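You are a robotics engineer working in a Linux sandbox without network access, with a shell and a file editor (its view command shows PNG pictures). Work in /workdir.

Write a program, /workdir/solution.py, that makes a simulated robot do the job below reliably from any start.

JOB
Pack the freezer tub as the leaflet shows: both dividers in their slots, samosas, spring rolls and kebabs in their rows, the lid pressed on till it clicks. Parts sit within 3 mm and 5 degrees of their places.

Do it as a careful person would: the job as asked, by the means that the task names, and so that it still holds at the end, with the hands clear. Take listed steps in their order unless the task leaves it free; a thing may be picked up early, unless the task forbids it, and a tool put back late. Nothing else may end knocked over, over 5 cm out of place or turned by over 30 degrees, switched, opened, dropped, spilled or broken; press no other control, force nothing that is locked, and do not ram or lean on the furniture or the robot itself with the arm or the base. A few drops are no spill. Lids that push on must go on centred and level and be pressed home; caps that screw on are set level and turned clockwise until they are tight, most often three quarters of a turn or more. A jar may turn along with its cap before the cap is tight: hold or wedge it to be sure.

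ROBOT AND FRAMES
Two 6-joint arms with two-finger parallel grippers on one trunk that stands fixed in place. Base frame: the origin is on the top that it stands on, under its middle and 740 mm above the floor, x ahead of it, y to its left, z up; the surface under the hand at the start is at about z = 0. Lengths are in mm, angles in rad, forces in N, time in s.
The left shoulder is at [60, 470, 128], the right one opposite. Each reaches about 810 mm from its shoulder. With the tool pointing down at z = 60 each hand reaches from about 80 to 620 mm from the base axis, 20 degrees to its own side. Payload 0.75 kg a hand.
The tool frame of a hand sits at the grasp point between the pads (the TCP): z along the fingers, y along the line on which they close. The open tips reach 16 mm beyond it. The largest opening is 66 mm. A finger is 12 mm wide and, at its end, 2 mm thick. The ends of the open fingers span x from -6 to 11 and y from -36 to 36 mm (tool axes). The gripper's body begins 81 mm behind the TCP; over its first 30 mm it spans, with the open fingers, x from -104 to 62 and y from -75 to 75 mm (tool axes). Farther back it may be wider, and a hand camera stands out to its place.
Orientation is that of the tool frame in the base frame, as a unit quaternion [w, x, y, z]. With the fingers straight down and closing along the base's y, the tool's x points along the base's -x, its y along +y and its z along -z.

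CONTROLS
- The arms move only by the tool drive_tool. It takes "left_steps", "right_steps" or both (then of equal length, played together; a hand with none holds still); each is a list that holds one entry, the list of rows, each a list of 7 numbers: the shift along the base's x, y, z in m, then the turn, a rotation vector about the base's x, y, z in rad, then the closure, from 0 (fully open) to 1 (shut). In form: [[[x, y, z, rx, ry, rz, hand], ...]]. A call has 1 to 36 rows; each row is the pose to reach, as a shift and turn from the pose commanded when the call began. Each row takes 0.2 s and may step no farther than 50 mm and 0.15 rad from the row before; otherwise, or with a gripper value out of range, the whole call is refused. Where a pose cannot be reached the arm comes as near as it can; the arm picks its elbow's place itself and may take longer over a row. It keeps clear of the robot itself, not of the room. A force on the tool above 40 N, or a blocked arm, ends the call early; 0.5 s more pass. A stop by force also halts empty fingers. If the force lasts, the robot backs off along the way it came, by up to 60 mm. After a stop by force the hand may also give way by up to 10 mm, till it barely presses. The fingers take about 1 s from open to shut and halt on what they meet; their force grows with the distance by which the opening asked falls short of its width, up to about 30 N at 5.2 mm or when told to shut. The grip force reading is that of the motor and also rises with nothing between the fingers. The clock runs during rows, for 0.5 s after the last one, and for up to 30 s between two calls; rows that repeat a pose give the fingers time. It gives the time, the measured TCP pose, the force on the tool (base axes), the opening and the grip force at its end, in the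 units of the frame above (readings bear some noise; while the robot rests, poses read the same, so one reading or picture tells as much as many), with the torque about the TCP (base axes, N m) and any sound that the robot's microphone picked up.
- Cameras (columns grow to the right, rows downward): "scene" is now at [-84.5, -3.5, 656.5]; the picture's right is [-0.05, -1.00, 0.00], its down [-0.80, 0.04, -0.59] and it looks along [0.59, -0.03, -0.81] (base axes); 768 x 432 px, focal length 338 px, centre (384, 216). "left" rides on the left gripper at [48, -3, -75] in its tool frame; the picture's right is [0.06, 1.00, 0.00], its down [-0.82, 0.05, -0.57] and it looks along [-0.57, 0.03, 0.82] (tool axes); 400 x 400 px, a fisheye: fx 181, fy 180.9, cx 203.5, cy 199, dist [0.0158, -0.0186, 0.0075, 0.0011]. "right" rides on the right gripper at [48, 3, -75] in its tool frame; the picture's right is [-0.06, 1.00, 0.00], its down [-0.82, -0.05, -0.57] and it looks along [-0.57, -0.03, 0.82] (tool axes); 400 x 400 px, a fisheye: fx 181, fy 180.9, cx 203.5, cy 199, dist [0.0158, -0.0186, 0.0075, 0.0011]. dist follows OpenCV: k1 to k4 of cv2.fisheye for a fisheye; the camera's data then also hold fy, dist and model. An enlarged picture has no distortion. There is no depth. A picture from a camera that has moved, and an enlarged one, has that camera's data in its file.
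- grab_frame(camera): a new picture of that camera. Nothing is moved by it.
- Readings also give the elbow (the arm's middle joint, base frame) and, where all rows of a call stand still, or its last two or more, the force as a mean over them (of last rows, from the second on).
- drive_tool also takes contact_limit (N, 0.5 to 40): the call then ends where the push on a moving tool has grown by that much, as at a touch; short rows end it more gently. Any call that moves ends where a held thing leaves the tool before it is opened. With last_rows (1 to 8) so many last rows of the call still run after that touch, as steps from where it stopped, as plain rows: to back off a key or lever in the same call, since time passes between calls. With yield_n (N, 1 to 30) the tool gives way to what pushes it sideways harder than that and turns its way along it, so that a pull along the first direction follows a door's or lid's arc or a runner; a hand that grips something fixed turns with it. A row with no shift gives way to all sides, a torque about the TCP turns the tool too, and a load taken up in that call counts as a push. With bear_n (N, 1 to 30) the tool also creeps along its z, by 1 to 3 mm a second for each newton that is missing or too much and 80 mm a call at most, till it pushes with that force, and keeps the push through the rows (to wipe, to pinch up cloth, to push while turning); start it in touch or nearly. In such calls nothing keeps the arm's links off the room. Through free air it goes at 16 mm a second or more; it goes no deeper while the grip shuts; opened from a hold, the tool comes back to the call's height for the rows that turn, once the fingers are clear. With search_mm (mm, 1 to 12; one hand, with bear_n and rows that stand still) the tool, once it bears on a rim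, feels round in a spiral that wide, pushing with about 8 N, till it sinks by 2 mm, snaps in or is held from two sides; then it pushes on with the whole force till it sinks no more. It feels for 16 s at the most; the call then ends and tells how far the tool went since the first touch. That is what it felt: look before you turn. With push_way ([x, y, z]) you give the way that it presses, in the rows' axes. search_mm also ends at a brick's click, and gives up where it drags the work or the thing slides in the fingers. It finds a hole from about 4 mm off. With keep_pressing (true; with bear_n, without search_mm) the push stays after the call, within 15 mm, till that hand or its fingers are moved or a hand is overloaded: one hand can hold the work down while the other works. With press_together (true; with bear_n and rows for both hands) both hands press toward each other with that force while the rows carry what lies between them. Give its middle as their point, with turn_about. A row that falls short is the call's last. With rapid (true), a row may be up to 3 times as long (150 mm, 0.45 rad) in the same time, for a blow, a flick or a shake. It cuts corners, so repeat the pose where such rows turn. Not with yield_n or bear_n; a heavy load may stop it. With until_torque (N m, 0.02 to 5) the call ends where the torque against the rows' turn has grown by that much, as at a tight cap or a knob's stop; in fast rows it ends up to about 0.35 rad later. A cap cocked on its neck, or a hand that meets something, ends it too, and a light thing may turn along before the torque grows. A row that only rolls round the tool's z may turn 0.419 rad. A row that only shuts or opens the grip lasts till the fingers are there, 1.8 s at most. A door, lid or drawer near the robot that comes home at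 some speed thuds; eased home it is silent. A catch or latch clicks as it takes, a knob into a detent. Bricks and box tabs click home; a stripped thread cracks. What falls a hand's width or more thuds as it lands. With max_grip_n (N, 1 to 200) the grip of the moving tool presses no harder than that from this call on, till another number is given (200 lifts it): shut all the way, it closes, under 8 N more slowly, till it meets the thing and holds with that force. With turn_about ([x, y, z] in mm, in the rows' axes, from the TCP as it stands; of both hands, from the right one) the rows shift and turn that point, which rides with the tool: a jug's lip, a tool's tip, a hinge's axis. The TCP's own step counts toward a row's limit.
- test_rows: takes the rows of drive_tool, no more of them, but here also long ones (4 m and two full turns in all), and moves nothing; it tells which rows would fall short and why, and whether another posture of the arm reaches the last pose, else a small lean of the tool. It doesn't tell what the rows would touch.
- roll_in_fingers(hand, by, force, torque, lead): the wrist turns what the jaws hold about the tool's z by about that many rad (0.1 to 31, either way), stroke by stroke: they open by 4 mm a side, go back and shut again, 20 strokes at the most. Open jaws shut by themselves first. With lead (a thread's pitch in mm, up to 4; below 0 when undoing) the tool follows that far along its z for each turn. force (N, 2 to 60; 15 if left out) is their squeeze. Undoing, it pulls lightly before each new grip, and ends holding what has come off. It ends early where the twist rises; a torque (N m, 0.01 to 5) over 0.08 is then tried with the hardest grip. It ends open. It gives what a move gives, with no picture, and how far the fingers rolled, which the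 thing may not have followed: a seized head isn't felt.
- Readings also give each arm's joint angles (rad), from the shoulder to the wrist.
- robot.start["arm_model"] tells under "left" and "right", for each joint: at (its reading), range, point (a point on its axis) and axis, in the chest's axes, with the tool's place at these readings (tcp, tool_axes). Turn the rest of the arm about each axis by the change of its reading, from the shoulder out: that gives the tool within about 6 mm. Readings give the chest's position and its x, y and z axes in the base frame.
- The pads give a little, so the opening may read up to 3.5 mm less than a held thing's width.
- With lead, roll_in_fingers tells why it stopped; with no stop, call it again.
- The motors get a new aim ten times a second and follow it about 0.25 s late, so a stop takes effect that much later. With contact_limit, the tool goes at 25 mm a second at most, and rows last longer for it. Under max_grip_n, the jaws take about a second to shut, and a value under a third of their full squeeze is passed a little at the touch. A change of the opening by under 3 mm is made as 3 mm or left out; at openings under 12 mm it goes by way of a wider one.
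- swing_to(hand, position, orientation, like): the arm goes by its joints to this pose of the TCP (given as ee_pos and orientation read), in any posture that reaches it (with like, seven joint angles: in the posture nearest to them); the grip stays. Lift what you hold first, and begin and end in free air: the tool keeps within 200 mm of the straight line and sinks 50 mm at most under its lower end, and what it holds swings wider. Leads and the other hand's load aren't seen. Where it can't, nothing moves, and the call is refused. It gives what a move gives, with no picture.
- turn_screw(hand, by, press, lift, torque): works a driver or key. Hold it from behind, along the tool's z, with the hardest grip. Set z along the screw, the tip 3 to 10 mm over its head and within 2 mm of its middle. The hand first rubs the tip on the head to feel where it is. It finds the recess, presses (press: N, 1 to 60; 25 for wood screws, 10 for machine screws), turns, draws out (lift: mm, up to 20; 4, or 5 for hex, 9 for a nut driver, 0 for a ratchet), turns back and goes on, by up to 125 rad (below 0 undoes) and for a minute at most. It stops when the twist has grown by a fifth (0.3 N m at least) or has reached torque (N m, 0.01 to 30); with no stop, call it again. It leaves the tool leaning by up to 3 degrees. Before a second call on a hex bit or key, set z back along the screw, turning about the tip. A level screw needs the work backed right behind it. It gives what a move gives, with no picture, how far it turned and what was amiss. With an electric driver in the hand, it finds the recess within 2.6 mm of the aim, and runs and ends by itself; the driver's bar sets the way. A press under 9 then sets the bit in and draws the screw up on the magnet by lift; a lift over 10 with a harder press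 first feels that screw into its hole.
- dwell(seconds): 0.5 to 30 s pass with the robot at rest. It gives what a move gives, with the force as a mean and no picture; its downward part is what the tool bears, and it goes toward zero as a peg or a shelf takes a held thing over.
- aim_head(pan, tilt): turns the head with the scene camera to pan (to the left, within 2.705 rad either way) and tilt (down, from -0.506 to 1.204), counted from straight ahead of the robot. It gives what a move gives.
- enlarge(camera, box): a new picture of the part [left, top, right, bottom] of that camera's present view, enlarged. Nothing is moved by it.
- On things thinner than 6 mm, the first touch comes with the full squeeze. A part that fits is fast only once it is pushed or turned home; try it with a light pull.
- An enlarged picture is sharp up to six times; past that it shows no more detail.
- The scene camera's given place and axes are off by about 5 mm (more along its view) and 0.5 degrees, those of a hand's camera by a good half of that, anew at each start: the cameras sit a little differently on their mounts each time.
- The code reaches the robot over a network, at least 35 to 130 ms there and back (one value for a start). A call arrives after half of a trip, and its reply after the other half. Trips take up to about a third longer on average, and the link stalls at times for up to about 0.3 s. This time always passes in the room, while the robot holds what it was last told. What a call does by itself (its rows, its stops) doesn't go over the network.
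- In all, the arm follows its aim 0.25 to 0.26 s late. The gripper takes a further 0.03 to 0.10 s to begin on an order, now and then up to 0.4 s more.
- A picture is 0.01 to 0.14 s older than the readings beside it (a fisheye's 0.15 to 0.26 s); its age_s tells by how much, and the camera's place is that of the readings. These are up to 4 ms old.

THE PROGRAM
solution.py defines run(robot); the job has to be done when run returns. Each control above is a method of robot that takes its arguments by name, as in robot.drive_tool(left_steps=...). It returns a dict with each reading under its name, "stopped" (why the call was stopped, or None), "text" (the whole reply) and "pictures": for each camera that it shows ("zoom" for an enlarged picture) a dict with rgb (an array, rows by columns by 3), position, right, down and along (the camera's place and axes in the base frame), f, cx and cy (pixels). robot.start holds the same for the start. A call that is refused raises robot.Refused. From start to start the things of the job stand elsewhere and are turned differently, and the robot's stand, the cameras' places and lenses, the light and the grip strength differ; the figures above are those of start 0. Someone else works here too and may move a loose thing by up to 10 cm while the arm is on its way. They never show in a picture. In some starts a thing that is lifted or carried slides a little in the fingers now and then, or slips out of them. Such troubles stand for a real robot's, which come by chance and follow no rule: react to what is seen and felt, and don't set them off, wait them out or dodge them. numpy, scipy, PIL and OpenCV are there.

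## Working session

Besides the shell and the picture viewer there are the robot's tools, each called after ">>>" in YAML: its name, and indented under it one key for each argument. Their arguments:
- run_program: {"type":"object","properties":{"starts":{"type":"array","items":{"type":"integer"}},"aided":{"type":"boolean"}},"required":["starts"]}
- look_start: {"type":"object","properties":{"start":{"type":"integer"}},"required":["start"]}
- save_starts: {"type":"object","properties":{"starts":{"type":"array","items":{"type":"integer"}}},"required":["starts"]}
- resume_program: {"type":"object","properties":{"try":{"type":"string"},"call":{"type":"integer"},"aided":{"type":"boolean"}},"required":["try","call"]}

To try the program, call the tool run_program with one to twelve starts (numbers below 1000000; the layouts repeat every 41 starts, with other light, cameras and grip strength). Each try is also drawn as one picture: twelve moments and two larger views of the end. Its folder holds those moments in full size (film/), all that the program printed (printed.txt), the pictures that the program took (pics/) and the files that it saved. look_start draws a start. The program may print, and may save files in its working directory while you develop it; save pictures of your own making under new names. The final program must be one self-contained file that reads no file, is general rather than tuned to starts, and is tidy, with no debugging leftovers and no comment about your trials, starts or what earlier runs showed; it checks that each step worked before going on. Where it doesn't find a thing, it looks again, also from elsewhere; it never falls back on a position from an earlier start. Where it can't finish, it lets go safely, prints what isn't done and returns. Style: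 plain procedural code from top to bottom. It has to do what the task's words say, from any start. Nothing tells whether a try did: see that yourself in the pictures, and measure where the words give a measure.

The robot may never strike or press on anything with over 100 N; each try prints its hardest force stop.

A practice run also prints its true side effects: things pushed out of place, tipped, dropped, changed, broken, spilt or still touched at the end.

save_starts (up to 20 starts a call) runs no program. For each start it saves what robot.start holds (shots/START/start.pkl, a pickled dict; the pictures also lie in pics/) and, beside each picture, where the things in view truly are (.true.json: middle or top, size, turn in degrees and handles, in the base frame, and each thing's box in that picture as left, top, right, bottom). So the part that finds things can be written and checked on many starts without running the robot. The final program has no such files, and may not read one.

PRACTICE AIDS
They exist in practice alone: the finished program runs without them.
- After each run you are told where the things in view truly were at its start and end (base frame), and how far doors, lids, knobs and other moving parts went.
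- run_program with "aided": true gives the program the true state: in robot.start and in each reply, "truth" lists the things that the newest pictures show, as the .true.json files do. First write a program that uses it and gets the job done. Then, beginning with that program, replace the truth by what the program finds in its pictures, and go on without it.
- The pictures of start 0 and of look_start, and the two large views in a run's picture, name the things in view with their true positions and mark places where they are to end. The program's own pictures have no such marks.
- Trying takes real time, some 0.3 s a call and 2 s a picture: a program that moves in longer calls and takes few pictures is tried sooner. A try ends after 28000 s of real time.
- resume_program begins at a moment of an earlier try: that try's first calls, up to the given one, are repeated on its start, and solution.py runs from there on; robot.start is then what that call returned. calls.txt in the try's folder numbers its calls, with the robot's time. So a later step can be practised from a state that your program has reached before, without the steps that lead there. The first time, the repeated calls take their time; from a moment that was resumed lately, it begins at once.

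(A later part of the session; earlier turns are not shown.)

```bash
cd /workdir && sed -n 1441,1862p solution.py
```

```text
            return False
    settle(robot, arm, tool, 0.8, 1.0, 3)
    miss = difference(tool, arm["tool"])
    return not arm["stopped"] and norm(miss[:2]) < 2.2 and abs(miss[2]) < 3.5


def let_go(robot, move, opening):
    arm = move["arm"]
    set_opening(robot, arm, min(FULL_OPENING, opening), rows=3)
    follow(robot, arm, straight(arm, backed(arm["tool"], 55), 8))


def take(robot, world, move):
    """Grasp a part; the move then holds the part's pose in the tool's frame."""
    arm, grasp = move["arm"], move["grasp"]
    T = sight_part(robot, world, move)
    if T is None:
        return False
    if approach(robot, world, move, T, backed(T @ grasp["tool"], -4 if "edges" in grasp else 0)):
        set_opening(robot, arm, max(0, grasp["width"] - 12), 12 if "edges" in grasp else SQUEEZE[move["part"]["kind"]], rows=3)
        if holding(arm) and abs(arm["opening"] - grasp["width"] + 1.5) < 4.5 + 0.05 * grasp["width"]:
            move["origin"], move["held"] = arm["tool"], inv(arm["tool"]) @ T
            move["held"][1, 3] = inv(grasp["tool"])[1, 3]
            return True
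    let_go(robot, move, move["opening"])
    return False


def regrasp(robot, world, move):
    """Change from a divider's edges to its faces: meanwhile the other hand holds it by one end and turns it upright."""
    arm, helper, part = move["arm"], move["helper"], move["part"]
    T, tool = meeting(arm, move["held"])
    if not (travel(robot, arm, tool, 150) and settle(robot, arm, tool, 2, 2)):
        return False
    T = arm["tool"] @ inv(tool) @ T
    tool = min((T @ END_GRASP @ flat_pose(0, 0, 0, turn) for turn in (0, np.pi)), key=lambda tool: strain(helper, tool))
    set_opening(robot, helper, 34)
    if travel(robot, helper, backed(tool, 60)) and follow(robot, helper, straight(helper, tool)):
        set_opening(robot, helper, 0, rows=3)
    keeping = dict(move, arm=helper, grasp={"tool": END_GRASP, "width": 3.0}, held=inv(tool) @ T, origin=raised(tool, -40), opening=14)
    if holding(helper) and helper["opening"] < 6:
        let_go(robot, move, 55)
        follow(robot, arm, straight(arm, backed(arm["tool"], 40)))
        tool = min((tool @ flat_pose(0, 0, 0, turn) for turn in (-np.pi / 2, np.pi / 2)), key=lambda tool: strain(helper, tool))
        follow(robot, helper, straight(helper, tool))
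        part["T"] = right_way_up(helper["tool"] @ keeping["held"])
        for _ in range(3):
            onward = plan_move(world, [arm], part, move["goal"])
            if onward and holding(helper) and take(robot, world, onward):
                let_go(robot, keeping, 30)
                park(robot, helper)
                move.update(onward)
                return True
        park(robot, arm)
        move.update(keeping)
    else:
        let_go(robot, keeping, 34)
        park(robot, helper)
    return False


def sight_tub(picture, world):
    """What carries a pose in the world over to the reckoning of the arm that took this picture of the tub, or None."""
    spread, tub = np.array([3, 3, 1.5, 0.005, 0.005, 0.012]), world["tub"]
    foods = [block(apply(part["T"], SHAPES[part["kind"]])) for part in world["parts"] if part["kind"] in FOODS and in_tub(world, part)]
    picture = dict(picture, blocks=picture["blocks"] + foods)
    views, places = [(picture, tub_outline)], [tub]
    for part in world["parts"]:
        if part["kind"] == "divider" and part.get("seated"):
            views.append((with_walls(world, picture, "divider", part), outline_of("divider")))
            places.append(min((tub @ place for _, place in PLACES[:2]), key=lambda T: norm((T - part["T"])[:3, 3])))
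    x, share = align(views, lambda x: [inv(nudged(picture["eye"], x * spread)) @ T for T in places], np.zeros(6), (7, 5, 3, 2, 1.5))
    return picture["eye"] @ inv(nudged(picture["eye"], x * spread)) if share > 0.5 else None


def sight_held(picture, move):
    """A held part's pose in the tool's frame: it may have slid and turned between the pads, which squash a food."""
    arm, kind, held = move["arm"], move["part"]["kind"], move["held"]
    camera, spread = inv(arm["mount"]), np.array(HELD_SPREAD[kind])
    squash = min(1.0, (arm["opening"] + 0.5) / move["grasp"]["width"]) if kind in FOODS else 1.0
    if kind == "divider":
        pitched = [nudged(held, [0, 0, 0, 0, pitch, 0]) for pitch in rad(np.arange(-14, 14.1, 0.5))]
        ends = np.dstack(np.meshgrid(np.r_[100:107:2, 112:119:2] * -np.sign(held[0, 0]), np.arange(-3, 3.1), 18.0))
        teal = [sample(cue(picture, "teal"), project(picture, apply(camera @ T, ends))).max(0) for T in pitched]
        held = pitched[np.argmax(np.array(teal) @ np.repeat([1, -1], 4))]

    def placed(x):
        return [camera @ np.diag([1, squash + x[6] * spread[6], 1, 1]) @ nudged(held, x[:6] * spread[:6])]

    x, share = align([(picture, outline_of(kind))], placed, np.zeros(7), (8, 6, 4, 3, 2, 1.5, 1))
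    return nudged(held, x[:6] * spread[:6]), share


def line_up(robot, world, move, hover):
    """Hover near the goal and look at the tub and the held part. Returns the goal by the arm's reckoning, or None."""
    arm, kind = move["arm"], move["part"]["kind"]
    for _ in range(2):
        if not travel(robot, arm, flat_pose(*hover) @ move["goal"] @ inv(move["held"]), 110 if kind in FOODS else 125):
            return None
        picture = hand_picture(robot, arm)
        close = part_picture(robot, arm, kind, arm["tool"] @ move["held"], 10) if kind in FOODS else picture
        move["held"], share = sight_held(close, move)
        if share < 0.3 or not holding(arm):
            return None
        if move.get("aside"):
            return move["goal"]
        if kind in FOODS:
            picture["blocks"] += [block(apply(arm["tool"] @ move["held"], SHAPES[kind]))]
        shift = sight_tub(picture, world)
        if shift is not None:
            return shift @ move["goal"]
        place = inv(world["tub"]) @ move["goal"]
        travel(robot, arm, pose(arm["tool"][:3, :3], (330, SIDE[arm["name"]] * 400, 200)))
        find_tub(robot, world)
        move["goal"] = world["tub"] @ place
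    return None


def put_food(robot, world, move):
    arm, kind = move["arm"], move["part"]["kind"]
    goal = line_up(robot, world, move, (0, 0, 48))
    if goal is None:
        return False
    lying = goal @ move["grasp"]["tool"] @ move["held"]
    turn = 0 if kind == "kebab" else difference(goal, lying)[5]
    lying = pose(about_z(turn) @ lying[:3, :3], goal[:3, 3])
    lying = raised(lying, apply(goal, SHAPES[kind])[:, 2].min() - apply(lying, SHAPES[kind])[:, 2].min() + move["drop"])
    tool = lying @ inv(move["held"])
    above = raised(tool, 46 - move["drop"])
    if not follow(robot, arm, straight(arm, above) + straight(arm, raised(tool, 1), 8, above)):
        return False
    settle(robot, arm, tool)
    let_go(robot, move, max(arm["opening"], move["grasp"]["width"]) + RELEASE_PLAY)
    return True


def feel_for_slots(robot, world, move, tool, radius):
    """Wriggle the held divider in past the rim and then past the rails' tops, with a look after each. Says whether it is in.

    An end that catches sticks out farther than was thought, and the divider's pose in the hand is corrected for that.
    """
    arm = move["arm"]
    for top, bottom, turns in ((40, 29, 4), (29, 22, 2)):
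        if not wriggle(robot, arm, tool, top, bottom, radius, turns):
            return False
        picture = hand_picture(robot, arm)
        held, shift = sight_held(picture, move)[0], sight_tub(picture, world)
        if shift is None:
            return False
        ends = apply(inv(shift @ move["goal"]) @ arm["tool"] @ held, DIVIDER_ENDS)
        slope = ends[1, 2] - ends[0, 2]
        if abs(slope) > 9:
            move["held"] = move["held"] @ flat_pose(1.8 * np.sign(slope), 0, 0)
        if abs(slope) > 9 or np.abs(ends[:, 1]).max() > 3.5:
            return False
        radius = 1.5
    return ends[:, 2].mean() < 30


def put_divider(robot, world, move):
    """Bring a divider into its slots, and push it down only once it is seen to be in both."""
    arm = move["arm"]
    move["origin"] = raised(move["goal"], 27) @ inv(move["held"])
    for attempt in range(5):
        goal = line_up(robot, world, move, (-20, 0, 52))
        if goal is None:
            break
        tool = flat_pose(-0.6, 0, 0) @ goal @ inv(move["held"])
        if not (follow(robot, arm, straight(arm, raised(tool, 48), 6)) and follow(robot, arm, straight(arm, raised(tool, 42), 4))):
            break
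        settle(robot, arm, raised(tool, 41))
        if feel_for_slots(robot, world, move, tool, 2.0 + 0.2 * attempt):
            follow(robot, arm, straight(arm, raised(tool, -4), 4))
            if (arm["tool"] - tool)[2, 3] < 11:
                let_go(robot, move, 14)
                return True
        follow(robot, arm, straight(arm, raised(arm["tool"], 55 - (arm["tool"] - tool)[2, 3]), 5))
    return False


def put_lid(robot, world, move):
    """Lay the lid on the rim and press on its knob, harder and harder, till it snaps on."""
    arm = move["arm"]
    for attempt in range(3):
        goal = line_up(robot, world, move, (0, 0, 44))
        if goal is None:
            break
        tool, arm["heard"] = goal @ inv(move["held"]), ""
        if not follow(robot, arm, straight(arm, raised(tool, 13), 6)):
            break
        settle(robot, arm, raised(tool, 12))
        wriggle(robot, arm, tool, 11, 0, 1.4 + 0.8 * attempt, 3)
        for depth in range(7, 36 + 4 * attempt, 4):
            if arm["heard"] or not follow(robot, arm, straight(arm, raised(tool, -depth), 3)):
                break
        if "snap" in arm["heard"] or "click" in arm["heard"]:
            follow(robot, arm, [arm["q"]])
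            let_go(robot, move, 30)
            return True
        follow(robot, arm, straight(arm, raised(tool, 45), 6))
    return False


PUT = dict.fromkeys(FOODS, put_food) | {"divider": put_divider, "lid": put_lid}


def put_back(robot, move):
    """Set down a part that could not be placed, if it is still in the hand."""
    arm = move["arm"]
    arm["stopped"] = None
    if holding(arm):
        travel(robot, arm, within_reach(arm, raised(move["origin"], 45), 592))
        wriggle(robot, arm, move["origin"], 40, 2, 2.5 if move["part"]["kind"] == "divider" else 0, 3)
        let_go(robot, move, move["opening"])


def slide(robot, world, move):
    """Slide a samosa to its goal."""
    arm, grasp, way = move["arm"], move["grasp"]["tool"], move["way"]
    start = sight_part(robot, world, move)
    shift = None if start is None else sight_tub(hand_picture(robot, arm), world)
    if shift is None:
        return False
    goal = shift @ move["goal"]
    ahead, aside = apply(inv(goal), start[:3, 3])[:2]
    done = approach(robot, world, move, start, goal @ flat_pose(ahead - 5 * way, aside, 0) @ grasp)
    if done:
        follow(robot, arm, straight(arm, goal @ flat_pose(-way, 0, 0) @ grasp, 2.5))
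        settle(robot, arm, goal @ grasp, 0.5, 2.0, 3)
        follow(robot, arm, straight(arm, goal @ flat_pose(-5 * way, 0, 1) @ grasp, 3))
    let_go(robot, move, move["opening"])
    return done


def rake(robot, world, move):
    """Sweep a food a little way, sinking as it gives. That finishes nothing: it has to be looked at afterwards."""
    arm, T = move["arm"], sight_part(robot, world, move)
    if T is not None:
        tool = T @ move["grasp"]["tool"]
        if approach(robot, world, move, T, tool):
            follow(robot, arm, straight(arm, nudged(tool, np.r_[16 * move["sweep"] - 3 * UP, 0, 0, 0]), 2.5))
        let_go(robot, move, 0)
    return False


def park(robot, arm):
    arm["stopped"] = None
    travel(robot, arm, rest_pose(arm))
    set_opening(robot, arm, FULL_OPENING)
    with contextlib.suppress(robot.Refused):
        swing(robot, arm, rest_pose(arm))


def look_down(robot, arm, spots, height):
    """Pictures from above those of these spots that the arm reaches; it parks after them."""
    arm["stopped"] = None
    follow(robot, arm, straight(arm, within_reach(arm, raised(arm["tool"], max(0, 110 - arm["tool"][2, 3])), 592)))
    set_opening(robot, arm, FULL_OPENING)
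    tools = [within_reach(arm, pose(pointing_down(), (x, y, height))) for x, y in spots]
    pictures = [dict(hand_picture(robot, arm), range=300) for T in tools if strain(arm, raised(T, -45)) < 5 and travel(robot, arm, T)]
    park(robot, arm)
    return pictures


def inspect(robot, world, arm, part):
    """Find out how a part lies after a move. A food that simply rests on what is under it is left to the scene camera."""
    spot = part["T"][:2, 3]
    pictures = look_down(robot, arm, spot + [(-30, -80), (-120, 0), (40, 0), (-30, 80)], 150)
    find_tub(robot, world)
    pictures.insert(0, scene_picture(robot, world["scene"], box_points(spot[0] + [-220, 220], spot[1] + [-240, 240], (0, 60))))
    part.update(search_fallen(world, pictures, part))
    part["known"] = part["share"] > 0.55 and not (rests(world, part) and tilt_of(part["T"]) < rad(35))
    if (slot := slot_of(world, part)) is not None:
        part.update(T=slot, seated=True)


def transfer(robot, world, move):
    if not take(robot, world, move):
        return False
    follow(robot, move["arm"], straight(move["arm"], raised(move["arm"]["tool"], 45)))
    return ("edges" not in move["grasp"] or regrasp(robot, world, move)) and PUT[move["part"]["kind"]](robot, world, move)


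def carry_out(robot, world, move):
    """Make a move and go out of the scene camera's way. A move that fails is noted, so that another is tried."""
    part, kind, done = move["part"], move["part"]["kind"], False
    with contextlib.suppress(robot.Refused):
        done = (slide if "way" in move else rake if "sweep" in move else transfer)(robot, world, move)
    if done:
        part.update(T=move["goal"], known=kind == "lid", seated=kind == "lid", last=move)
    else:
        world["failures"].append(move)
        if "held" in move:
            put_back(robot, move)
            part["T"] = move["arm"]["tool"] @ move["held"]
    if kind == "divider" or not (done or move.get("explained")):
        inspect(robot, world, move["arm"], part)
    else:
        park(robot, move["arm"])


def nearer_arm(arms, part):
    return min(arms, key=lambda arm: norm(part["T"][:3, 3] - SHOULDER[arm["name"]]))


def look_around(robot, world, arms, kind):
    """Search from above, with the hands' cameras, for a part that the scene camera does not show well."""
    doubtful = [part for part in world["parts"] if part["kind"] == kind and not trusted(part)]
    world["parts"] = [part for part in world["parts"] if all(part is not other for other in doubtful)]
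    part, spots = (doubtful + [{"kind": kind, "T": np.eye(4)}])[0], np.array([(330, 520), (420, 330), (400, 60), (200, 40), (60, 230)])
    pictures = [picture for arm in arms for picture in look_down(robot, arm, spots * [1, SIDE[arm["name"]]], 190)]
    part.update(search_fallen(world, pictures + table_pictures(robot, world["scene"]), part))
    if part["share"] > 0.35:
        inspect(robot, world, nearer_arm(arms, part), part)
    if part["share"] > 0.6:
        world["parts"].append(dict(part, known=True))


# ---------------------------------------------------------------- the job

FAR_SAMOSA, SHORT_OF_WALL = 2, 15.0
MOST_MOVES = 24


def holders(world):
    """For each place in the tub, the part that is at it or nearly so, or None, and how far off that is."""
    found = []
    for kind, place in PLACES:
        offsets = [(offset(kind, part["T"], world["tub"] @ place), part) for part in world["parts"] if part["kind"] == kind]
        miss, part = min(offsets, key=lambda pair: pair[0], default=(np.inf, None))
        found.append((part, miss) if miss < 10 else (None, np.inf))
    return found


def next_job(world, first_open):
    """The place to work on and the parts that may go there. What lies astray in the tub goes first."""
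    held = [part for part, _ in holders(world)]
    loose = [part for part in world["parts"] if all(part is not other for other in held)]
    astray = [part for part in loose if in_tub(world, part) or (part["kind"] in FOODS and part.get("known"))]
    astray = max(filter(trusted, astray), key=lambda part: part["T"][2, 3], default=None)
    if astray:
        return next(number for number, (kind, _) in enumerate(PLACES) if kind == astray["kind"] and not held[number]), [astray]
    return first_open, [held[first_open]] if held[first_open] else [part for part in loose if part["kind"] == PLACES[first_open][0]]


def choose_slide(world, arms, part, goal, allowed):
    """Push a samosa that lies in line toward its place, first not quite and then by what was missing.

    One that has gone too far or has drifted to a side is drawn back, toward the other side.
    """
    ahead, aside = apply(inv(goal), part["T"][:3, 3])[:2]
    last = part.get("last", {})
    if tilt_of(part["T"]) > rad(12) or abs(aside) > 12 or ahead < -25:
        return None
    if ahead < -1 and abs(aside) < allowed - 0.3 and abs(wrap(yaw_of(part["T"]) - yaw_of(goal), 2 * np.pi / 3)) < rad(12):
        arms, aim = ([last["arm"]], min(2.5, last["aim"] - ahead)) if "aim" in last else (arms, -1.0)
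        move = plan_slide(world, arms, part, goal @ flat_pose(aim, 0, 0), 1)
        return move and dict(move, aim=aim)
    short = goal @ flat_pose(1 - SHORT_OF_WALL, np.clip(-0.6 * aside, -1.2, 1.2), 0)
    return plan_slide(world, arms, part, short, -1) if ahead > -9 else None


def choose_move(world, arms, parts, number, allowed):
    """The next move toward a place. The fingers have no room at the far samosa's, so that one is set down short and pushed."""
    kind, goal = PLACES[number][0], world["tub"] @ PLACES[number][1]
    if number == FAR_SAMOSA:
        if len(parts) == 1 and (move := choose_slide(world, arms, parts[0], goal, allowed)):
            return move
        goal = goal @ flat_pose(-SHORT_OF_WALL, 0, 0)
    moves = [plan_move(world, arms, part, goal) for part in parts if tilt_of(part["T"]) < rad(8) or kind not in FOODS]
    moves += [plan_pickup(world, arms, part, goal) for part in parts if tilt_of(part["T"]) > rad(30) and kind == "divider"]
    move = cheapest(moves)
    if kind in FOODS and (not move or move["cost"] > 13):
        relays = filter(None, (plan_relay(world, arms, part, goal) for part in parts))
        move = next((relay for relay in relays if not move or relay["onward"] + 2.5 < move["cost"]), move)
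    if kind in FOODS and (not move or move["cost"] > 18):
        move = cheapest([move] + [plan_rescue(world, arms, part, goal) for part in parts] + [plan_rake(world, arms, part) for part in parts])
    return move


def pack(robot, world, arms):
    """Fill the places in the leaflet's order, looking after each move. Returns the numbers of those that stay open."""
    tries, allowed = [0] * len(PLACES), [1.8] * len(PLACES)
    while not any(part["kind"] == "lid" and part.get("seated") for part in world["parts"]):
        survey(robot, world)
        misses = [miss for _, miss in holders(world)]
        allowed = [max(limit, 2.4) if miss <= limit else limit for miss, limit in zip(misses, allowed)]
        todo = [number for number, miss in enumerate(misses) if miss > allowed[number] or number == len(PLACES) - 1]
        for part in world["parts"]:
            if part["kind"] != "lid" and len(todo) == 1:
                part["known"] = True
        number, parts = next_job(world, todo[0])
        parts = list(filter(trusted, parts))
        if tries[number] >= MOST_MOVES:
            return todo
        move = choose_move(world, arms, parts, number, allowed[number])
        tries[number] += 1 if move else 3
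        if move:
            carry_out(robot, world, move)
        elif parts:
            inspect(robot, world, nearer_arm(arms, parts[0]), parts[0])
        else:
            look_around(robot, world, arms, PLACES[number][0])
        if misses[number] < np.inf:
            allowed[number] = min(2.9, allowed[number] + 0.15)
    lid = measure(world, tub_picture(robot, world["scene"], world["tub"]), "lid", world["tub"] @ PLACES[-1][1], 4)
    return [] if lid["share"] > 0.6 and offset("lid", lid["T"], world["tub"] @ PLACES[-1][1]) < 5 else [len(PLACES) - 1]


def run(robot):
    world = None
    try:
        arms = [new_arm(robot, name) for name in SIDE]
        world = set_up(robot, arms)
        if not world:
            print("Nothing is done: the tub could not be made out.")
            return
        todo = pack(robot, world, arms)
    except robot.Refused as refusal:
        print("The robot refused a move:", refusal)
        todo = [number for number, (_, miss) in enumerate(holders(world)) if miss > 3] if world else range(len(PLACES))
    print("Not done: " + ", ".join(PLACES[number][0] for number in todo) if todo else "The tub is packed and closed.")
```

>>> run_program:
  starts: [30,31,32,33,34,35,36,37,38,39,40]

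```text
start 30: the program ran to its end; ended at 1146 s after 664 calls; force stops 0; side effects: none; picture: runs/053_start30/film.png
truly, at the start (base frame, mm): freezer tub middle [402.0, -8.0, 33.0], turned -90.0 degrees; teal divider middle [245.0, -8.0, 38.0], turned -90.0 degrees; teal divider middle [205.0, -8.0, 38.0], turned -90.0 degrees; samosa middle [156.0, 292.0, 13.0], turned 103.0 degrees; samosa middle [353.0, 273.0, 23.0], turned -102.0 degrees; samosa middle [521.0, 262.0, 23.0], turned -148.0 degrees; spring roll middle [511.0, 413.0, 24.0], turned -28.0 degrees; spring roll middle [365.0, 380.0, 24.0], turned -94.0 degrees; spring roll middle [267.0, 273.0, 24.0], turned 78.0 degrees; spring roll middle [207.0, 173.0, 24.0], turned 97.0 degrees; kebab middle [465.0, 187.0, 21.0], turned -90.0 degrees; kebab middle [385.0, 187.0, 21.0], turned -20.0 degrees; kebab middle [305.0, 187.0, 21.0], turned 50.0 degrees; kebab middle [114.0, 186.0, 9.0], turned -8.0 degrees; clear lid middle [305.0, -348.0, 27.0], turned -162.0 degrees; yellow napkin middle [386.0, -594.0, 18.0], its own corners [[355.0, -617.0, 1.0], [272.0, -558.0, 13.0], [461.0, -622.0, 18.0], [483.0, -660.0, 1.0]], 20% lying open
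truly, at the end (base frame, mm): freezer tub middle [403.0, -7.0, 33.0], turned -90.0 degrees; teal divider middle [403.0, -63.0, 34.0], turned 180.0 degrees; teal divider middle [403.0, 42.0, 34.0], turned 0.0 degrees; samosa middle [327.0, 78.0, 27.0], turned 150.0 degrees; samosa middle [470.0, 75.0, 27.0], turned 150.0 degrees; samosa middle [399.0, 92.0, 27.0], turned 30.0 degrees; spring roll middle [484.0, -11.0, 28.0], turned 90.0 degrees; spring roll middle [377.0, -10.0, 28.0], turned -90.0 degrees; spring roll middle [322.0, -10.0, 28.0], turned 90.0 degrees; spring roll middle [429.0, -10.0, 28.0], turned 90.0 degrees; kebab middle [431.0, -102.0, 25.0], turned -151.0 degrees; kebab middle [322.0, -101.0, 25.0], turned 54.0 degrees; kebab middle [375.0, -102.0, 25.0], turned -42.0 degrees; kebab middle [483.0, -102.0, 25.0], turned -128.0 degrees; clear lid middle [403.0, -7.0, 61.0], turned -90.0 degrees; yellow napkin middle [386.0, -594.0, 18.0], its own corners [[355.0, -617.0, 1.0], [272.0, -558.0, 13.0], [461.0, -622.0, 18.0], [483.0, -660.0, 1.0]], 20% lying open
The tub is packed and closed.

start 31: the program ran to its end; ended at 2769 s after 1592 calls; force stops 1, the hardest at 40 N; side effects: none; picture: runs/053_start31/film.png
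truly, at the start (base frame, mm): freezer tub middle [402.0, -108.0, 33.0], turned -90.0 degrees; teal divider middle [245.0, -108.0, 38.0], turned -90.0 degrees; teal divider middle [205.0, -108.0, 38.0], turned -90.0 degrees; samosa middle [273.0, 215.0, 23.0], turned 97.0 degrees; samosa middle [353.0, 173.0, 23.0], turned -102.0 degrees; samosa middle [410.0, 263.0, 23.0], turned 12.0 degrees; spring roll middle [575.0, 193.0, 12.0], turned -63.0 degrees; spring roll middle [510.0, 276.0, 24.0], turned -144.0 degrees; spring roll middle [127.0, 246.0, 12.0], turned 172.0 degrees; spring roll middle [133.0, 107.0, 12.0], turned 149.0 degrees; kebab middle [465.0, 87.0, 21.0], turned -90.0 degrees; kebab middle [385.0, 87.0, 21.0], turned -20.0 degrees; kebab middle [269.0, 145.0, 21.0], turned 88.0 degrees; kebab middle [156.0, -66.0, 9.0], turned 91.0 degrees; clear lid middle [309.0, -431.0, 27.0], turned 15.0 degrees; yellow napkin middle [386.0, -694.0, 18.0], its own corners [[355.0, -717.0, 1.0], [272.0, -658.0, 13.0], [461.0, -722.0, 18.0], [483.0, -760.0, 1.0]], 20% lying open
truly, at the end (base frame, mm): freezer tub middle [403.0, -108.0, 33.0], turned -90.0 degrees; teal divider middle [404.0, -164.0, 34.0], turned 180.0 degrees; teal divider middle [404.0, -59.0, 34.0], turned 180.0 degrees; samosa middle [329.0, -23.0, 27.0], turned 150.0 degrees; samosa middle [400.0, -25.0, 27.0], turned 150.0 degrees; samosa middle [484.0, -17.0, 27.0], turned -90.0 degrees; spring roll middle [575.0, 193.0, 12.0], turned -63.0 degrees; spring roll middle [134.0, -1.0, 12.0], turned 90.0 degrees; spring roll middle [484.0, -111.0, 28.0], turned -90.0 degrees; spring roll middle [133.0, 107.0, 12.0], turned 149.0 degrees; kebab middle [465.0, 87.0, 21.0], turned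 -90.0 degrees; kebab middle [385.0, 87.0, 21.0], turned -20.0 degrees; kebab middle [269.0, 145.0, 21.0], turned 88.0 degrees; kebab middle [156.0, -66.0, 9.0], turned 91.0 degrees; clear lid middle [309.0, -431.0, 27.0], turned 15.0 degrees; yellow napkin middle [386.0, -693.0, 18.0], its own corners [[355.0, -717.0, 1.0], [272.0, -658.0, 13.0], [461.0, -722.0, 18.0], [483.0, -760.0, 1.0]], 21% lying open
Not done: spring roll, spring roll, spring roll, kebab, kebab, kebab, kebab, lid

start 32: the program ran to its end; ended at 1478 s after 891 calls; force stops 0; side effects: none; picture: runs/053_start32/film.png
truly, at the start (base frame, mm): freezer tub middle [402.0, -108.0, 33.0], turned -90.0 degrees; teal divider middle [245.0, -108.0, 38.0], turned -90.0 degrees; teal divider middle [205.0, -108.0, 38.0], turned -90.0 degrees; samosa middle [255.0, 123.0, 23.0], turned -99.0 degrees; samosa middle [353.0, 173.0, 23.0], turned -102.0 degrees; samosa middle [523.0, 186.0, 22.0], turned 151.0 degrees; spring roll middle [413.0, 278.0, 24.0], turned 93.0 degrees; spring roll middle [505.0, 280.0, 24.0], turned -46.0 degrees; spring roll middle [232.0, 283.0, 24.0], turned 110.0 degrees; spring roll middle [145.0, 335.0, 12.0], turned -149.0 degrees; kebab middle [476.0, 99.0, 21.0], turned -170.0 degrees; kebab middle [385.0, 87.0, 21.0], turned -20.0 degrees; kebab middle [138.0, -36.0, 9.0], turned 3.0 degrees; kebab middle [122.0, 246.0, 9.0], turned -96.0 degrees; clear lid middle [329.0, -410.0, 27.0], turned 95.0 degrees; yellow napkin middle [386.0, -694.0, 18.0], its own corners [[355.0, -717.0, 1.0], [272.0, -658.0, 13.0], [461.0, -722.0, 18.0], [483.0, -760.0, 1.0]], 20% lying open
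truly, at the end (base frame, mm): freezer tub middle [394.0, -77.0, 33.0], turned -90.0 degrees; teal divider middle [395.0, -133.0, 34.0], turned -180.0 degrees; teal divider middle [394.0, -28.0, 34.0], turned -180.0 degrees; samosa middle [463.0, 7.0, 27.0], turned 151.0 degrees; samosa middle [402.0, 14.0, 27.0], turned -89.0 degrees; samosa middle [318.0, 21.0, 27.0], turned 30.0 degrees; spring roll middle [475.0, -82.0, 28.0], turned 90.0 degrees; spring roll middle [422.0, -81.0, 28.0], turned -90.0 degrees; spring roll middle [369.0, -82.0, 28.0], turned 90.0 degrees; spring roll middle [315.0, -81.0, 28.0], turned -89.0 degrees; kebab middle [314.0, -171.0, 25.0], turned -49.0 degrees; kebab middle [421.0, -173.0, 25.0], turned -21.0 degrees; kebab middle [475.0, -171.0, 25.0], turned 3.0 degrees; kebab middle [370.0, -173.0, 25.0], turned 38.0 degrees; clear lid middle [394.0, -77.0, 61.0], turned 90.0 degrees; yellow napkin middle [386.0, -694.0, 18.0], its own corners [[355.0, -717.0, 1.0], [272.0, -658.0, 13.0], [461.0, -722.0, 18.0], [483.0, -760.0, 1.0]], 20% lying open
The tub is packed and closed.

start 33: the program ran to its end; ended at 1107 s after 628 calls; force stops 0; side effects: none; picture: runs/053_start33/film.png
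truly, at the start (base frame, mm): freezer tub middle [402.0, -8.0, 33.0], turned -90.0 degrees; teal divider middle [245.0, -8.0, 38.0], turned -90.0 degrees; teal divider middle [205.0, -8.0, 38.0], turned -90.0 degrees; samosa middle [271.0, 289.0, 23.0], turned -174.0 degrees; samosa middle [353.0, 273.0, 23.0], turned -102.0 degrees; samosa middle [507.0, 392.0, 23.0], turned 104.0 degrees; spring roll middle [423.0, 409.0, 24.0], turned 99.0 degrees; spring roll middle [452.0, 313.0, 24.0], turned 7.0 degrees; spring roll middle [204.0, 389.0, 24.0], turned 69.0 degrees; spring roll middle [116.0, 199.0, 12.0], turned 149.0 degrees; kebab middle [482.0, 216.0, 21.0], turned 39.0 degrees; kebab middle [397.0, 196.0, 21.0], turned 80.0 degrees; kebab middle [218.0, 209.0, 21.0], turned -114.0 degrees; kebab middle [125.0, 96.0, 9.0], turned 35.0 degrees; clear lid middle [350.0, -300.0, 27.0], turned 0.0 degrees; yellow napkin middle [386.0, -594.0, 18.0], its own corners [[355.0, -617.0, 1.0], [272.0, -558.0, 13.0], [461.0, -622.0, 18.0], [483.0, -660.0, 1.0]], 20% lying open
truly, at the end (base frame, mm): freezer tub middle [424.0, 17.0, 33.0], turned -90.0 degrees; teal divider middle [424.0, 65.0, 34.0], turned 0.0 degrees; teal divider middle [424.0, -39.0, 34.0], turned -180.0 degrees; samosa middle [418.0, 101.0, 27.0], turned 151.0 degrees; samosa middle [491.0, 100.0, 27.0], turned 151.0 degrees; samosa middle [347.0, 115.0, 27.0], turned 30.0 degrees; spring roll middle [397.0, 14.0, 28.0], turned 90.0 degrees; spring roll middle [505.0, 14.0, 28.0], turned -89.0 degrees; spring roll middle [343.0, 13.0, 28.0], turned 90.0 degrees; spring roll middle [450.0, 14.0, 28.0], turned 90.0 degrees; kebab middle [451.0, -78.0, 25.0], turned -37.0 degrees; kebab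 middle [397.0, -78.0, 25.0], turned 20.0 degrees; kebab middle [345.0, -79.0, 25.0], turned 21.0 degrees; kebab middle [505.0, -76.0, 25.0], turned -115.0 degrees; clear lid middle [424.0, 17.0, 61.0], turned 90.0 degrees; yellow napkin middle [386.0, -594.0, 18.0], its own corners [[355.0, -617.0, 1.0], [272.0, -558.0, 13.0], [461.0, -622.0, 18.0], [483.0, -660.0, 1.0]], 20% lying open
The tub is packed and closed.

start 34: the program ran to its end; ended at 1006 s after 588 calls; force stops 0; side effects: none; picture: runs/053_start34/film.png
truly, at the start (base frame, mm): freezer tub middle [402.0, -108.0, 33.0], turned -90.0 degrees; teal divider middle [245.0, -108.0, 38.0], turned -90.0 degrees; teal divider middle [205.0, -108.0, 38.0], turned -90.0 degrees; samosa middle [219.0, 299.0, 23.0], turned -8.0 degrees; samosa middle [400.0, 177.0, 23.0], turned 100.0 degrees; samosa middle [544.0, 196.0, 11.0], turned 129.0 degrees; spring roll middle [406.0, 310.0, 24.0], turned -111.0 degrees; spring roll middle [519.0, 295.0, 24.0], turned 39.0 degrees; spring roll middle [201.0, 169.0, 24.0], turned 172.0 degrees; spring roll middle [219.0, 86.0, 24.0], turned -134.0 degrees; kebab middle [465.0, 87.0, 21.0], turned -90.0 degrees; kebab middle [385.0, 87.0, 21.0], turned -20.0 degrees; kebab middle [139.0, 11.0, 9.0], turned 85.0 degrees; kebab middle [150.0, 282.0, 9.0], turned -7.0 degrees; clear lid middle [356.0, -438.0, 27.0], turned -21.0 degrees; yellow napkin middle [386.0, -694.0, 18.0], its own corners [[355.0, -717.0, 1.0], [272.0, -658.0, 13.0], [461.0, -722.0, 18.0], [483.0, -760.0, 1.0]], 20% lying open
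truly, at the end (base frame, mm): freezer tub middle [401.0, -108.0, 33.0], turned -90.0 degrees; teal divider middle [401.0, -60.0, 34.0], turned 180.0 degrees; teal divider middle [402.0, -164.0, 34.0], turned 180.0 degrees; samosa middle [481.0, -17.0, 27.0], turned -90.0 degrees; samosa middle [398.0, -10.0, 27.0], turned 30.0 degrees; samosa middle [326.0, -9.0, 27.0], turned 30.0 degrees; spring roll middle [322.0, -111.0, 28.0], turned -90.0 degrees; spring roll middle [427.0, -111.0, 28.0], turned -89.0 degrees; spring roll middle [374.0, -111.0, 28.0], turned 91.0 degrees; spring roll middle [483.0, -111.0, 28.0], turned 90.0 degrees; kebab middle [376.0, -203.0, 25.0], turned -61.0 degrees; kebab middle [428.0, -202.0, 25.0], turned 10.0 degrees; kebab middle [481.0, -202.0, 25.0], turned 84.0 degrees; kebab middle [321.0, -202.0, 25.0], turned -8.0 degrees; clear lid middle [401.0, -108.0, 61.0], turned 90.0 degrees; yellow napkin middle [386.0, -694.0, 18.0], its own corners [[355.0, -717.0, 1.0], [272.0, -658.0, 13.0], [461.0, -722.0, 18.0], [483.0, -760.0, 1.0]], 20% lying open
The tub is packed and closed.

start 35: the program ran to its end; ended at 1127 s after 654 calls; force stops 0; side effects: none; picture: runs/053_start35/film.png
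truly, at the start (base frame, mm): freezer tub middle [402.0, -108.0, 33.0], turned -90.0 degrees; teal divider middle [245.0, -108.0, 38.0], turned -90.0 degrees; teal divider middle [205.0, -108.0, 38.0], turned -90.0 degrees; samosa middle [124.0, 282.0, 11.0], turned 36.0 degrees; samosa middle [353.0, 173.0, 23.0], turned -102.0 degrees; samosa middle [507.0, 168.0, 23.0], turned 55.0 degrees; spring roll middle [466.0, 302.0, 24.0], turned -49.0 degrees; spring roll middle [375.0, 312.0, 24.0], turned 103.0 degrees; spring roll middle [106.0, 179.0, 12.0], turned -71.0 degrees; spring roll middle [240.0, 152.0, 24.0], turned 111.0 degrees; kebab middle [465.0, 87.0, 21.0], turned -90.0 degrees; kebab middle [383.0, 97.0, 21.0], turned 83.0 degrees; kebab middle [283.0, 229.0, 21.0], turned -175.0 degrees; kebab middle [161.0, 71.0, 13.0], turned -45.0 degrees; clear lid middle [350.0, -400.0, 27.0], turned 0.0 degrees; teal t-shirt middle [495.0, 556.0, 28.0], its own corners (two of the hem, then the upper outer ends) [[558.0, 538.0, 2.0], [529.0, 625.0, 2.0], [499.0, 652.0, 1.0], [539.0, 474.0, 1.0]], the middle of its top edge [395.0, 577.0, 2.0], 20% lying open
truly, at the end (base frame, mm): freezer tub middle [404.0, -107.0, 33.0], turned -90.0 degrees; teal divider middle [405.0, -162.0, 34.0], turned -180.0 degrees; teal divider middle [404.0, -57.0, 34.0], turned -180.0 degrees; samosa middle [400.0, -10.0, 27.0], turned 30.0 degrees; samosa middle [340.0, -17.0, 27.0], turned -90.0 degrees; samosa middle [472.0, -7.0, 27.0], turned 29.0 degrees; spring roll middle [378.0, -109.0, 28.0], turned -90.0 degrees; spring roll middle [323.0, -110.0, 28.0], turned 90.0 degrees; spring roll middle [485.0, -110.0, 28.0], turned -90.0 degrees; spring roll middle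 [432.0, -111.0, 28.0], turned 91.0 degrees; kebab middle [431.0, -202.0, 25.0], turned -75.0 degrees; kebab middle [379.0, -202.0, 25.0], turned -93.0 degrees; kebab middle [324.0, -201.0, 25.0], turned -99.0 degrees; kebab middle [487.0, -201.0, 25.0], turned -46.0 degrees; clear lid middle [404.0, -107.0, 61.0], turned 90.0 degrees; yellow napkin middle [386.0, -694.0, 18.0], its own corners [[355.0, -717.0, 1.0], [272.0, -658.0, 13.0], [461.0, -722.0, 18.0], [483.0, -760.0, 1.0]], 20% lying open
The tub is packed and closed.

start 36: the program ran to its end; ended at 1246 s after 744 calls; force stops 0; side effects: none; picture: runs/053_start36/film.png
truly, at the start (base frame, mm): freezer tub middle [402.0, -8.0, 33.0], turned -90.0 degrees; teal divider middle [245.0, -8.0, 38.0], turned -90.0 degrees; teal divider middle [205.0, -8.0, 38.0], turned -90.0 degrees; samosa middle [221.0, 404.0, 23.0], turned -44.0 degrees; samosa middle [384.0, 276.0, 23.0], turned -66.0 degrees; samosa middle [534.0, 373.0, 14.0], turned -28.0 degrees; spring roll middle [456.0, 310.0, 24.0], turned 88.0 degrees; spring roll middle [365.0, 380.0, 24.0], turned -94.0 degrees; spring roll middle [219.0, 211.0, 24.0], turned -120.0 degrees; spring roll middle [130.0, 167.0, 12.0], turned 141.0 degrees; kebab middle [492.0, 214.0, 21.0], turned 123.0 degrees; kebab middle [385.0, 187.0, 21.0], turned -20.0 degrees; kebab middle [172.0, 292.0, 17.0], turned 14.0 degrees; kebab middle [297.0, 214.0, 21.0], turned -175.0 degrees; clear lid middle [350.0, -300.0, 27.0], turned 0.0 degrees; yellow napkin middle [386.0, -594.0, 18.0], its own corners [[355.0, -617.0, 1.0], [272.0, -558.0, 13.0], [461.0, -622.0, 18.0], [483.0, -660.0, 1.0]], 20% lying open
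truly, at the end (base frame, mm): freezer tub middle [403.0, -6.0, 33.0], turned -90.0 degrees; teal divider middle [402.0, -62.0, 34.0], turned -180.0 degrees; teal divider middle [402.0, 43.0, 34.0], turned 0.0 degrees; samosa middle [410.0, 85.0, 27.0], turned -89.0 degrees; samosa middle [481.0, 85.0, 27.0], turned -90.0 degrees; samosa middle [338.0, 85.0, 27.0], turned -89.0 degrees; spring roll middle [321.0, -10.0, 28.0], turned 90.0 degrees; spring roll middle [376.0, -10.0, 28.0], turned -90.0 degrees; spring roll middle [483.0, -10.0, 28.0], turned 90.0 degrees; spring roll middle [430.0, -11.0, 28.0], turned 90.0 degrees; kebab middle [484.0, -101.0, 25.0], turned -161.0 degrees; kebab middle [431.0, -101.0, 25.0], turned -49.0 degrees; kebab middle [322.0, -101.0, 25.0], turned 173.0 degrees; kebab middle [377.0, -101.0, 25.0], turned 96.0 degrees; clear lid middle [403.0, -6.0, 61.0], turned 90.0 degrees; yellow napkin middle [386.0, -594.0, 18.0], its own corners [[355.0, -617.0, 1.0], [272.0, -558.0, 13.0], [461.0, -622.0, 18.0], [483.0, -660.0, 1.0]], 20% lying open
The tub is packed and closed.

start 37: the program ran to its end; ended at 1142 s after 677 calls; force stops 0; side effects: none; picture: runs/053_start37/film.png
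truly, at the start (base frame, mm): freezer tub middle [402.0, -108.0, 33.0], turned -90.0 degrees; teal divider middle [245.0, -108.0, 38.0], turned -90.0 degrees; teal divider middle [205.0, -108.0, 38.0], turned -90.0 degrees; samosa middle [139.0, 309.0, 11.0], turned 28.0 degrees; samosa middle [502.0, 324.0, 23.0], turned 29.0 degrees; samosa middle [419.0, 163.0, 23.0], turned -76.0 degrees; spring roll middle [512.0, 196.0, 24.0], turned 162.0 degrees; spring roll middle [416.0, 269.0, 24.0], turned -120.0 degrees; spring roll middle [280.0, 296.0, 24.0], turned -112.0 degrees; spring roll middle [264.0, 185.0, 24.0], turned -32.0 degrees; kebab middle [465.0, 87.0, 21.0], turned -90.0 degrees; kebab middle [385.0, 87.0, 21.0], turned -20.0 degrees; kebab middle [108.0, 46.0, 9.0], turned 25.0 degrees; kebab middle [140.0, -26.0, 9.0], turned -10.0 degrees; clear lid middle [350.0, -400.0, 27.0], turned 0.0 degrees; yellow napkin middle [386.0, -694.0, 18.0], its own corners [[355.0, -717.0, 1.0], [272.0, -658.0, 13.0], [461.0, -722.0, 18.0], [483.0, -760.0, 1.0]], 20% lying open
truly, at the end (base frame, mm): freezer tub middle [405.0, -107.0, 33.0], turned -90.0 degrees; teal divider middle [405.0, -162.0, 34.0], turned 180.0 degrees; teal divider middle [405.0, -57.0, 34.0], turned 180.0 degrees; samosa middle [329.0, -22.0, 27.0], turned 150.0 degrees; samosa middle [403.0, -9.0, 27.0], turned 30.0 degrees; samosa middle [485.0, -16.0, 27.0], turned -90.0 degrees; spring roll middle [485.0, -112.0, 28.0], turned 90.0 degrees; spring roll middle [322.0, -110.0, 28.0], turned -90.0 degrees; spring roll middle [378.0, -112.0, 28.0], turned -90.0 degrees; spring roll middle [431.0, -111.0, 28.0], turned -90.0 degrees; kebab middle [323.0, -201.0, 25.0], turned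 45.0 degrees; kebab middle [379.0, -201.0, 25.0], turned 10.0 degrees; kebab middle [431.0, -201.0, 25.0], turned 85.0 degrees; kebab middle [484.0, -202.0, 25.0], turned -10.0 degrees; clear lid middle [405.0, -107.0, 61.0], turned 90.0 degrees; yellow napkin middle [386.0, -694.0, 18.0], its own corners [[355.0, -717.0, 1.0], [272.0, -658.0, 13.0], [461.0, -722.0, 18.0], [483.0, -760.0, 1.0]], 20% lying open
The tub is packed and closed.

start 38: the program ran to its end; ended at 1195 s after 697 calls; force stops 0; side effects: none; picture: runs/053_start38/film.png
truly, at the start (base frame, mm): freezer tub middle [402.0, -58.0, 33.0], turned -90.0 degrees; teal divider middle [245.0, -58.0, 38.0], turned -90.0 degrees; teal divider middle [205.0, -58.0, 38.0], turned -90.0 degrees; samosa middle [114.0, 214.0, 11.0], turned 139.0 degrees; samosa middle [353.0, 223.0, 23.0], turned -102.0 degrees; samosa middle [510.0, 354.0, 23.0], turned 108.0 degrees; spring roll middle [448.0, 259.0, 24.0], turned 100.0 degrees; spring roll middle [357.0, 321.0, 24.0], turned 108.0 degrees; spring roll middle [265.0, 363.0, 24.0], turned -106.0 degrees; spring roll middle [226.0, 216.0, 24.0], turned 46.0 degrees; kebab middle [503.0, 137.0, 21.0], turned -99.0 degrees; kebab middle [408.0, 146.0, 21.0], turned -137.0 degrees; kebab middle [168.0, 100.0, 16.0], turned 70.0 degrees; kebab middle [160.0, 339.0, 12.0], turned -171.0 degrees; clear lid middle [350.0, -350.0, 27.0], turned 0.0 degrees; white divider holder middle [225.0, -58.0, 22.0], turned -90.0 degrees
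truly, at the end (base frame, mm): freezer tub middle [402.0, -57.0, 33.0], turned -90.0 degrees; teal divider middle [403.0, -8.0, 34.0], turned -180.0 degrees; teal divider middle [403.0, -113.0, 34.0], turned -180.0 degrees; samosa middle [399.0, 27.0, 27.0], turned 151.0 degrees; samosa middle [470.0, 42.0, 27.0], turned 28.0 degrees; samosa middle [327.0, 39.0, 27.0], turned 30.0 degrees; spring roll middle [430.0, -60.0, 28.0], turned 90.0 degrees; spring roll middle [375.0, -60.0, 28.0], turned 90.0 degrees; spring roll middle [321.0, -61.0, 28.0], turned -90.0 degrees; spring roll middle [483.0, -60.0, 28.0], turned -89.0 degrees; kebab middle [376.0, -153.0, 25.0], turned 96.0 degrees; kebab middle [483.0, -152.0, 25.0], turned -62.0 degrees; kebab middle [430.0, -152.0, 25.0], turned -164.0 degrees; kebab middle [321.0, -152.0, 25.0], turned -138.0 degrees; clear lid middle [402.0, -57.0, 61.0], turned 90.0 degrees; yellow napkin middle [387.0, -643.0, 18.0], its own corners [[355.0, -667.0, 1.0], [272.0, -608.0, 13.0], [461.0, -671.0, 18.0], [484.0, -709.0, 1.0]], 20% lying open
The tub is packed and closed.

start 39: the program ran to its end; ended at 1116 s after 670 calls; force stops 0; side effects: none; picture: runs/053_start39/film.png
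truly, at the start (base frame, mm): freezer tub middle [402.0, -108.0, 33.0], turned -90.0 degrees; teal divider middle [245.0, -108.0, 38.0], turned -90.0 degrees; teal divider middle [205.0, -108.0, 38.0], turned -90.0 degrees; samosa middle [233.0, 198.0, 23.0], turned -96.0 degrees; samosa middle [353.0, 173.0, 23.0], turned -102.0 degrees; samosa middle [453.0, 176.0, 23.0], turned -86.0 degrees; spring roll middle [492.0, 268.0, 24.0], turned 124.0 degrees; spring roll middle [365.0, 280.0, 24.0], turned -94.0 degrees; spring roll middle [162.0, 208.0, 12.0], turned 82.0 degrees; spring roll middle [232.0, 318.0, 24.0], turned -64.0 degrees; kebab middle [494.0, 106.0, 21.0], turned -172.0 degrees; kebab middle [385.0, 87.0, 21.0], turned -20.0 degrees; kebab middle [130.0, 61.0, 9.0], turned -126.0 degrees; kebab middle [206.0, 49.0, 21.0], turned 129.0 degrees; clear lid middle [350.0, -400.0, 27.0], turned 0.0 degrees; yellow napkin middle [386.0, -694.0, 18.0], its own corners [[355.0, -717.0, 1.0], [272.0, -658.0, 13.0], [461.0, -722.0, 18.0], [483.0, -760.0, 1.0]], 20% lying open
truly, at the end (base frame, mm): freezer tub middle [403.0, -107.0, 33.0], turned -90.0 degrees; teal divider middle [403.0, -163.0, 34.0], turned 180.0 degrees; teal divider middle [403.0, -58.0, 34.0], turned 180.0 degrees; samosa middle [338.0, -15.0, 27.0], turned -90.0 degrees; samosa middle [484.0, -17.0, 27.0], turned -90.0 degrees; samosa middle [411.0, -16.0, 27.0], turned -90.0 degrees; spring roll middle [484.0, -110.0, 28.0], turned -90.0 degrees; spring roll middle [429.0, -111.0, 28.0], turned -90.0 degrees; spring roll middle [322.0, -110.0, 28.0], turned -90.0 degrees; spring roll middle [376.0, -110.0, 28.0], turned 90.0 degrees; kebab middle [322.0, -201.0, 25.0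], turned -40.0 degrees; kebab middle [377.0, -202.0, 25.0], turned 10.0 degrees; kebab middle [483.0, -202.0, 25.0], turned -126.0 degrees; kebab middle [430.0, -201.0, 25.0], turned -171.0 degrees; clear lid middle [403.0, -107.0, 61.0], turned 90.0 degrees; yellow napkin middle [386.0, -694.0, 18.0], its own corners [[355.0, -717.0, 1.0], [272.0, -658.0, 13.0], [461.0, -722.0, 18.0], [483.0, -760.0, 1.0]], 20% lying open
The tub is packed and closed.

start 40: the program ran to its end; ended at 1637 s after 996 calls; force stops 0; side effects: none; picture: runs/053_start40/film.png
truly, at the start (base frame, mm): freezer tub middle [402.0, -108.0, 33.0], turned -90.0 degrees; teal divider middle [245.0, -108.0, 38.0], turned -90.0 degrees; teal divider middle [205.0, -108.0, 38.0], turned -90.0 degrees; samosa middle [227.0, 131.0, 23.0], turned 133.0 degrees; samosa middle [375.0, 179.0, 23.0], turned -4.0 degrees; samosa middle [546.0, 274.0, 12.0], turned -48.0 degrees; spring roll middle [533.0, 183.0, 20.0], turned 11.0 degrees; spring roll middle [365.0, 280.0, 24.0], turned -94.0 degrees; spring roll middle [131.0, 214.0, 12.0], turned -30.0 degrees; spring roll middle [162.0, 284.0, 19.0], turned 9.0 degrees; kebab middle [464.0, 102.0, 21.0], turned 95.0 degrees; kebab middle [343.0, 71.0, 21.0], turned 29.0 degrees; kebab middle [141.0, -50.0, 9.0], turned 53.0 degrees; kebab middle [192.0, 52.0, 21.0], turned 73.0 degrees; clear lid middle [350.0, -400.0, 27.0], turned 0.0 degrees; yellow napkin middle [386.0, -694.0, 18.0], its own corners [[355.0, -717.0, 1.0], [272.0, -658.0, 13.0], [461.0, -722.0, 18.0], [483.0, -760.0, 1.0]], 20% lying open
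truly, at the end (base frame, mm): freezer tub middle [403.0, -108.0, 33.0], turned -90.0 degrees; teal divider middle [404.0, -164.0, 34.0], turned 180.0 degrees; teal divider middle [403.0, -58.0, 34.0], turned 180.0 degrees; samosa middle [471.0, -24.0, 27.0], turned 148.0 degrees; samosa middle [399.0, -10.0, 27.0], turned 30.0 degrees; samosa middle [340.0, -16.0, 27.0], turned -90.0 degrees; spring roll middle [377.0, -111.0, 28.0], turned -90.0 degrees; spring roll middle [484.0, -112.0, 28.0], turned 90.0 degrees; spring roll middle [430.0, -112.0, 28.0], turned -90.0 degrees; spring roll middle [323.0, -111.0, 28.0], turned 90.0 degrees; kebab middle [322.0, -202.0, 25.0], turned 170.0 degrees; kebab middle [376.0, -203.0, 25.0], turned 44.0 degrees; kebab middle [429.0, -203.0, 25.0], turned 128.0 degrees; kebab middle [484.0, -202.0, 25.0], turned 74.0 degrees; clear lid middle [403.0, -108.0, 61.0], turned 90.0 degrees; yellow napkin middle [386.0, -694.0, 18.0], its own corners [[355.0, -717.0, 1.0], [272.0, -658.0, 13.0], [461.0, -722.0, 18.0], [483.0, -760.0, 1.0]], 20% lying open
The tub is packed and closed.
```

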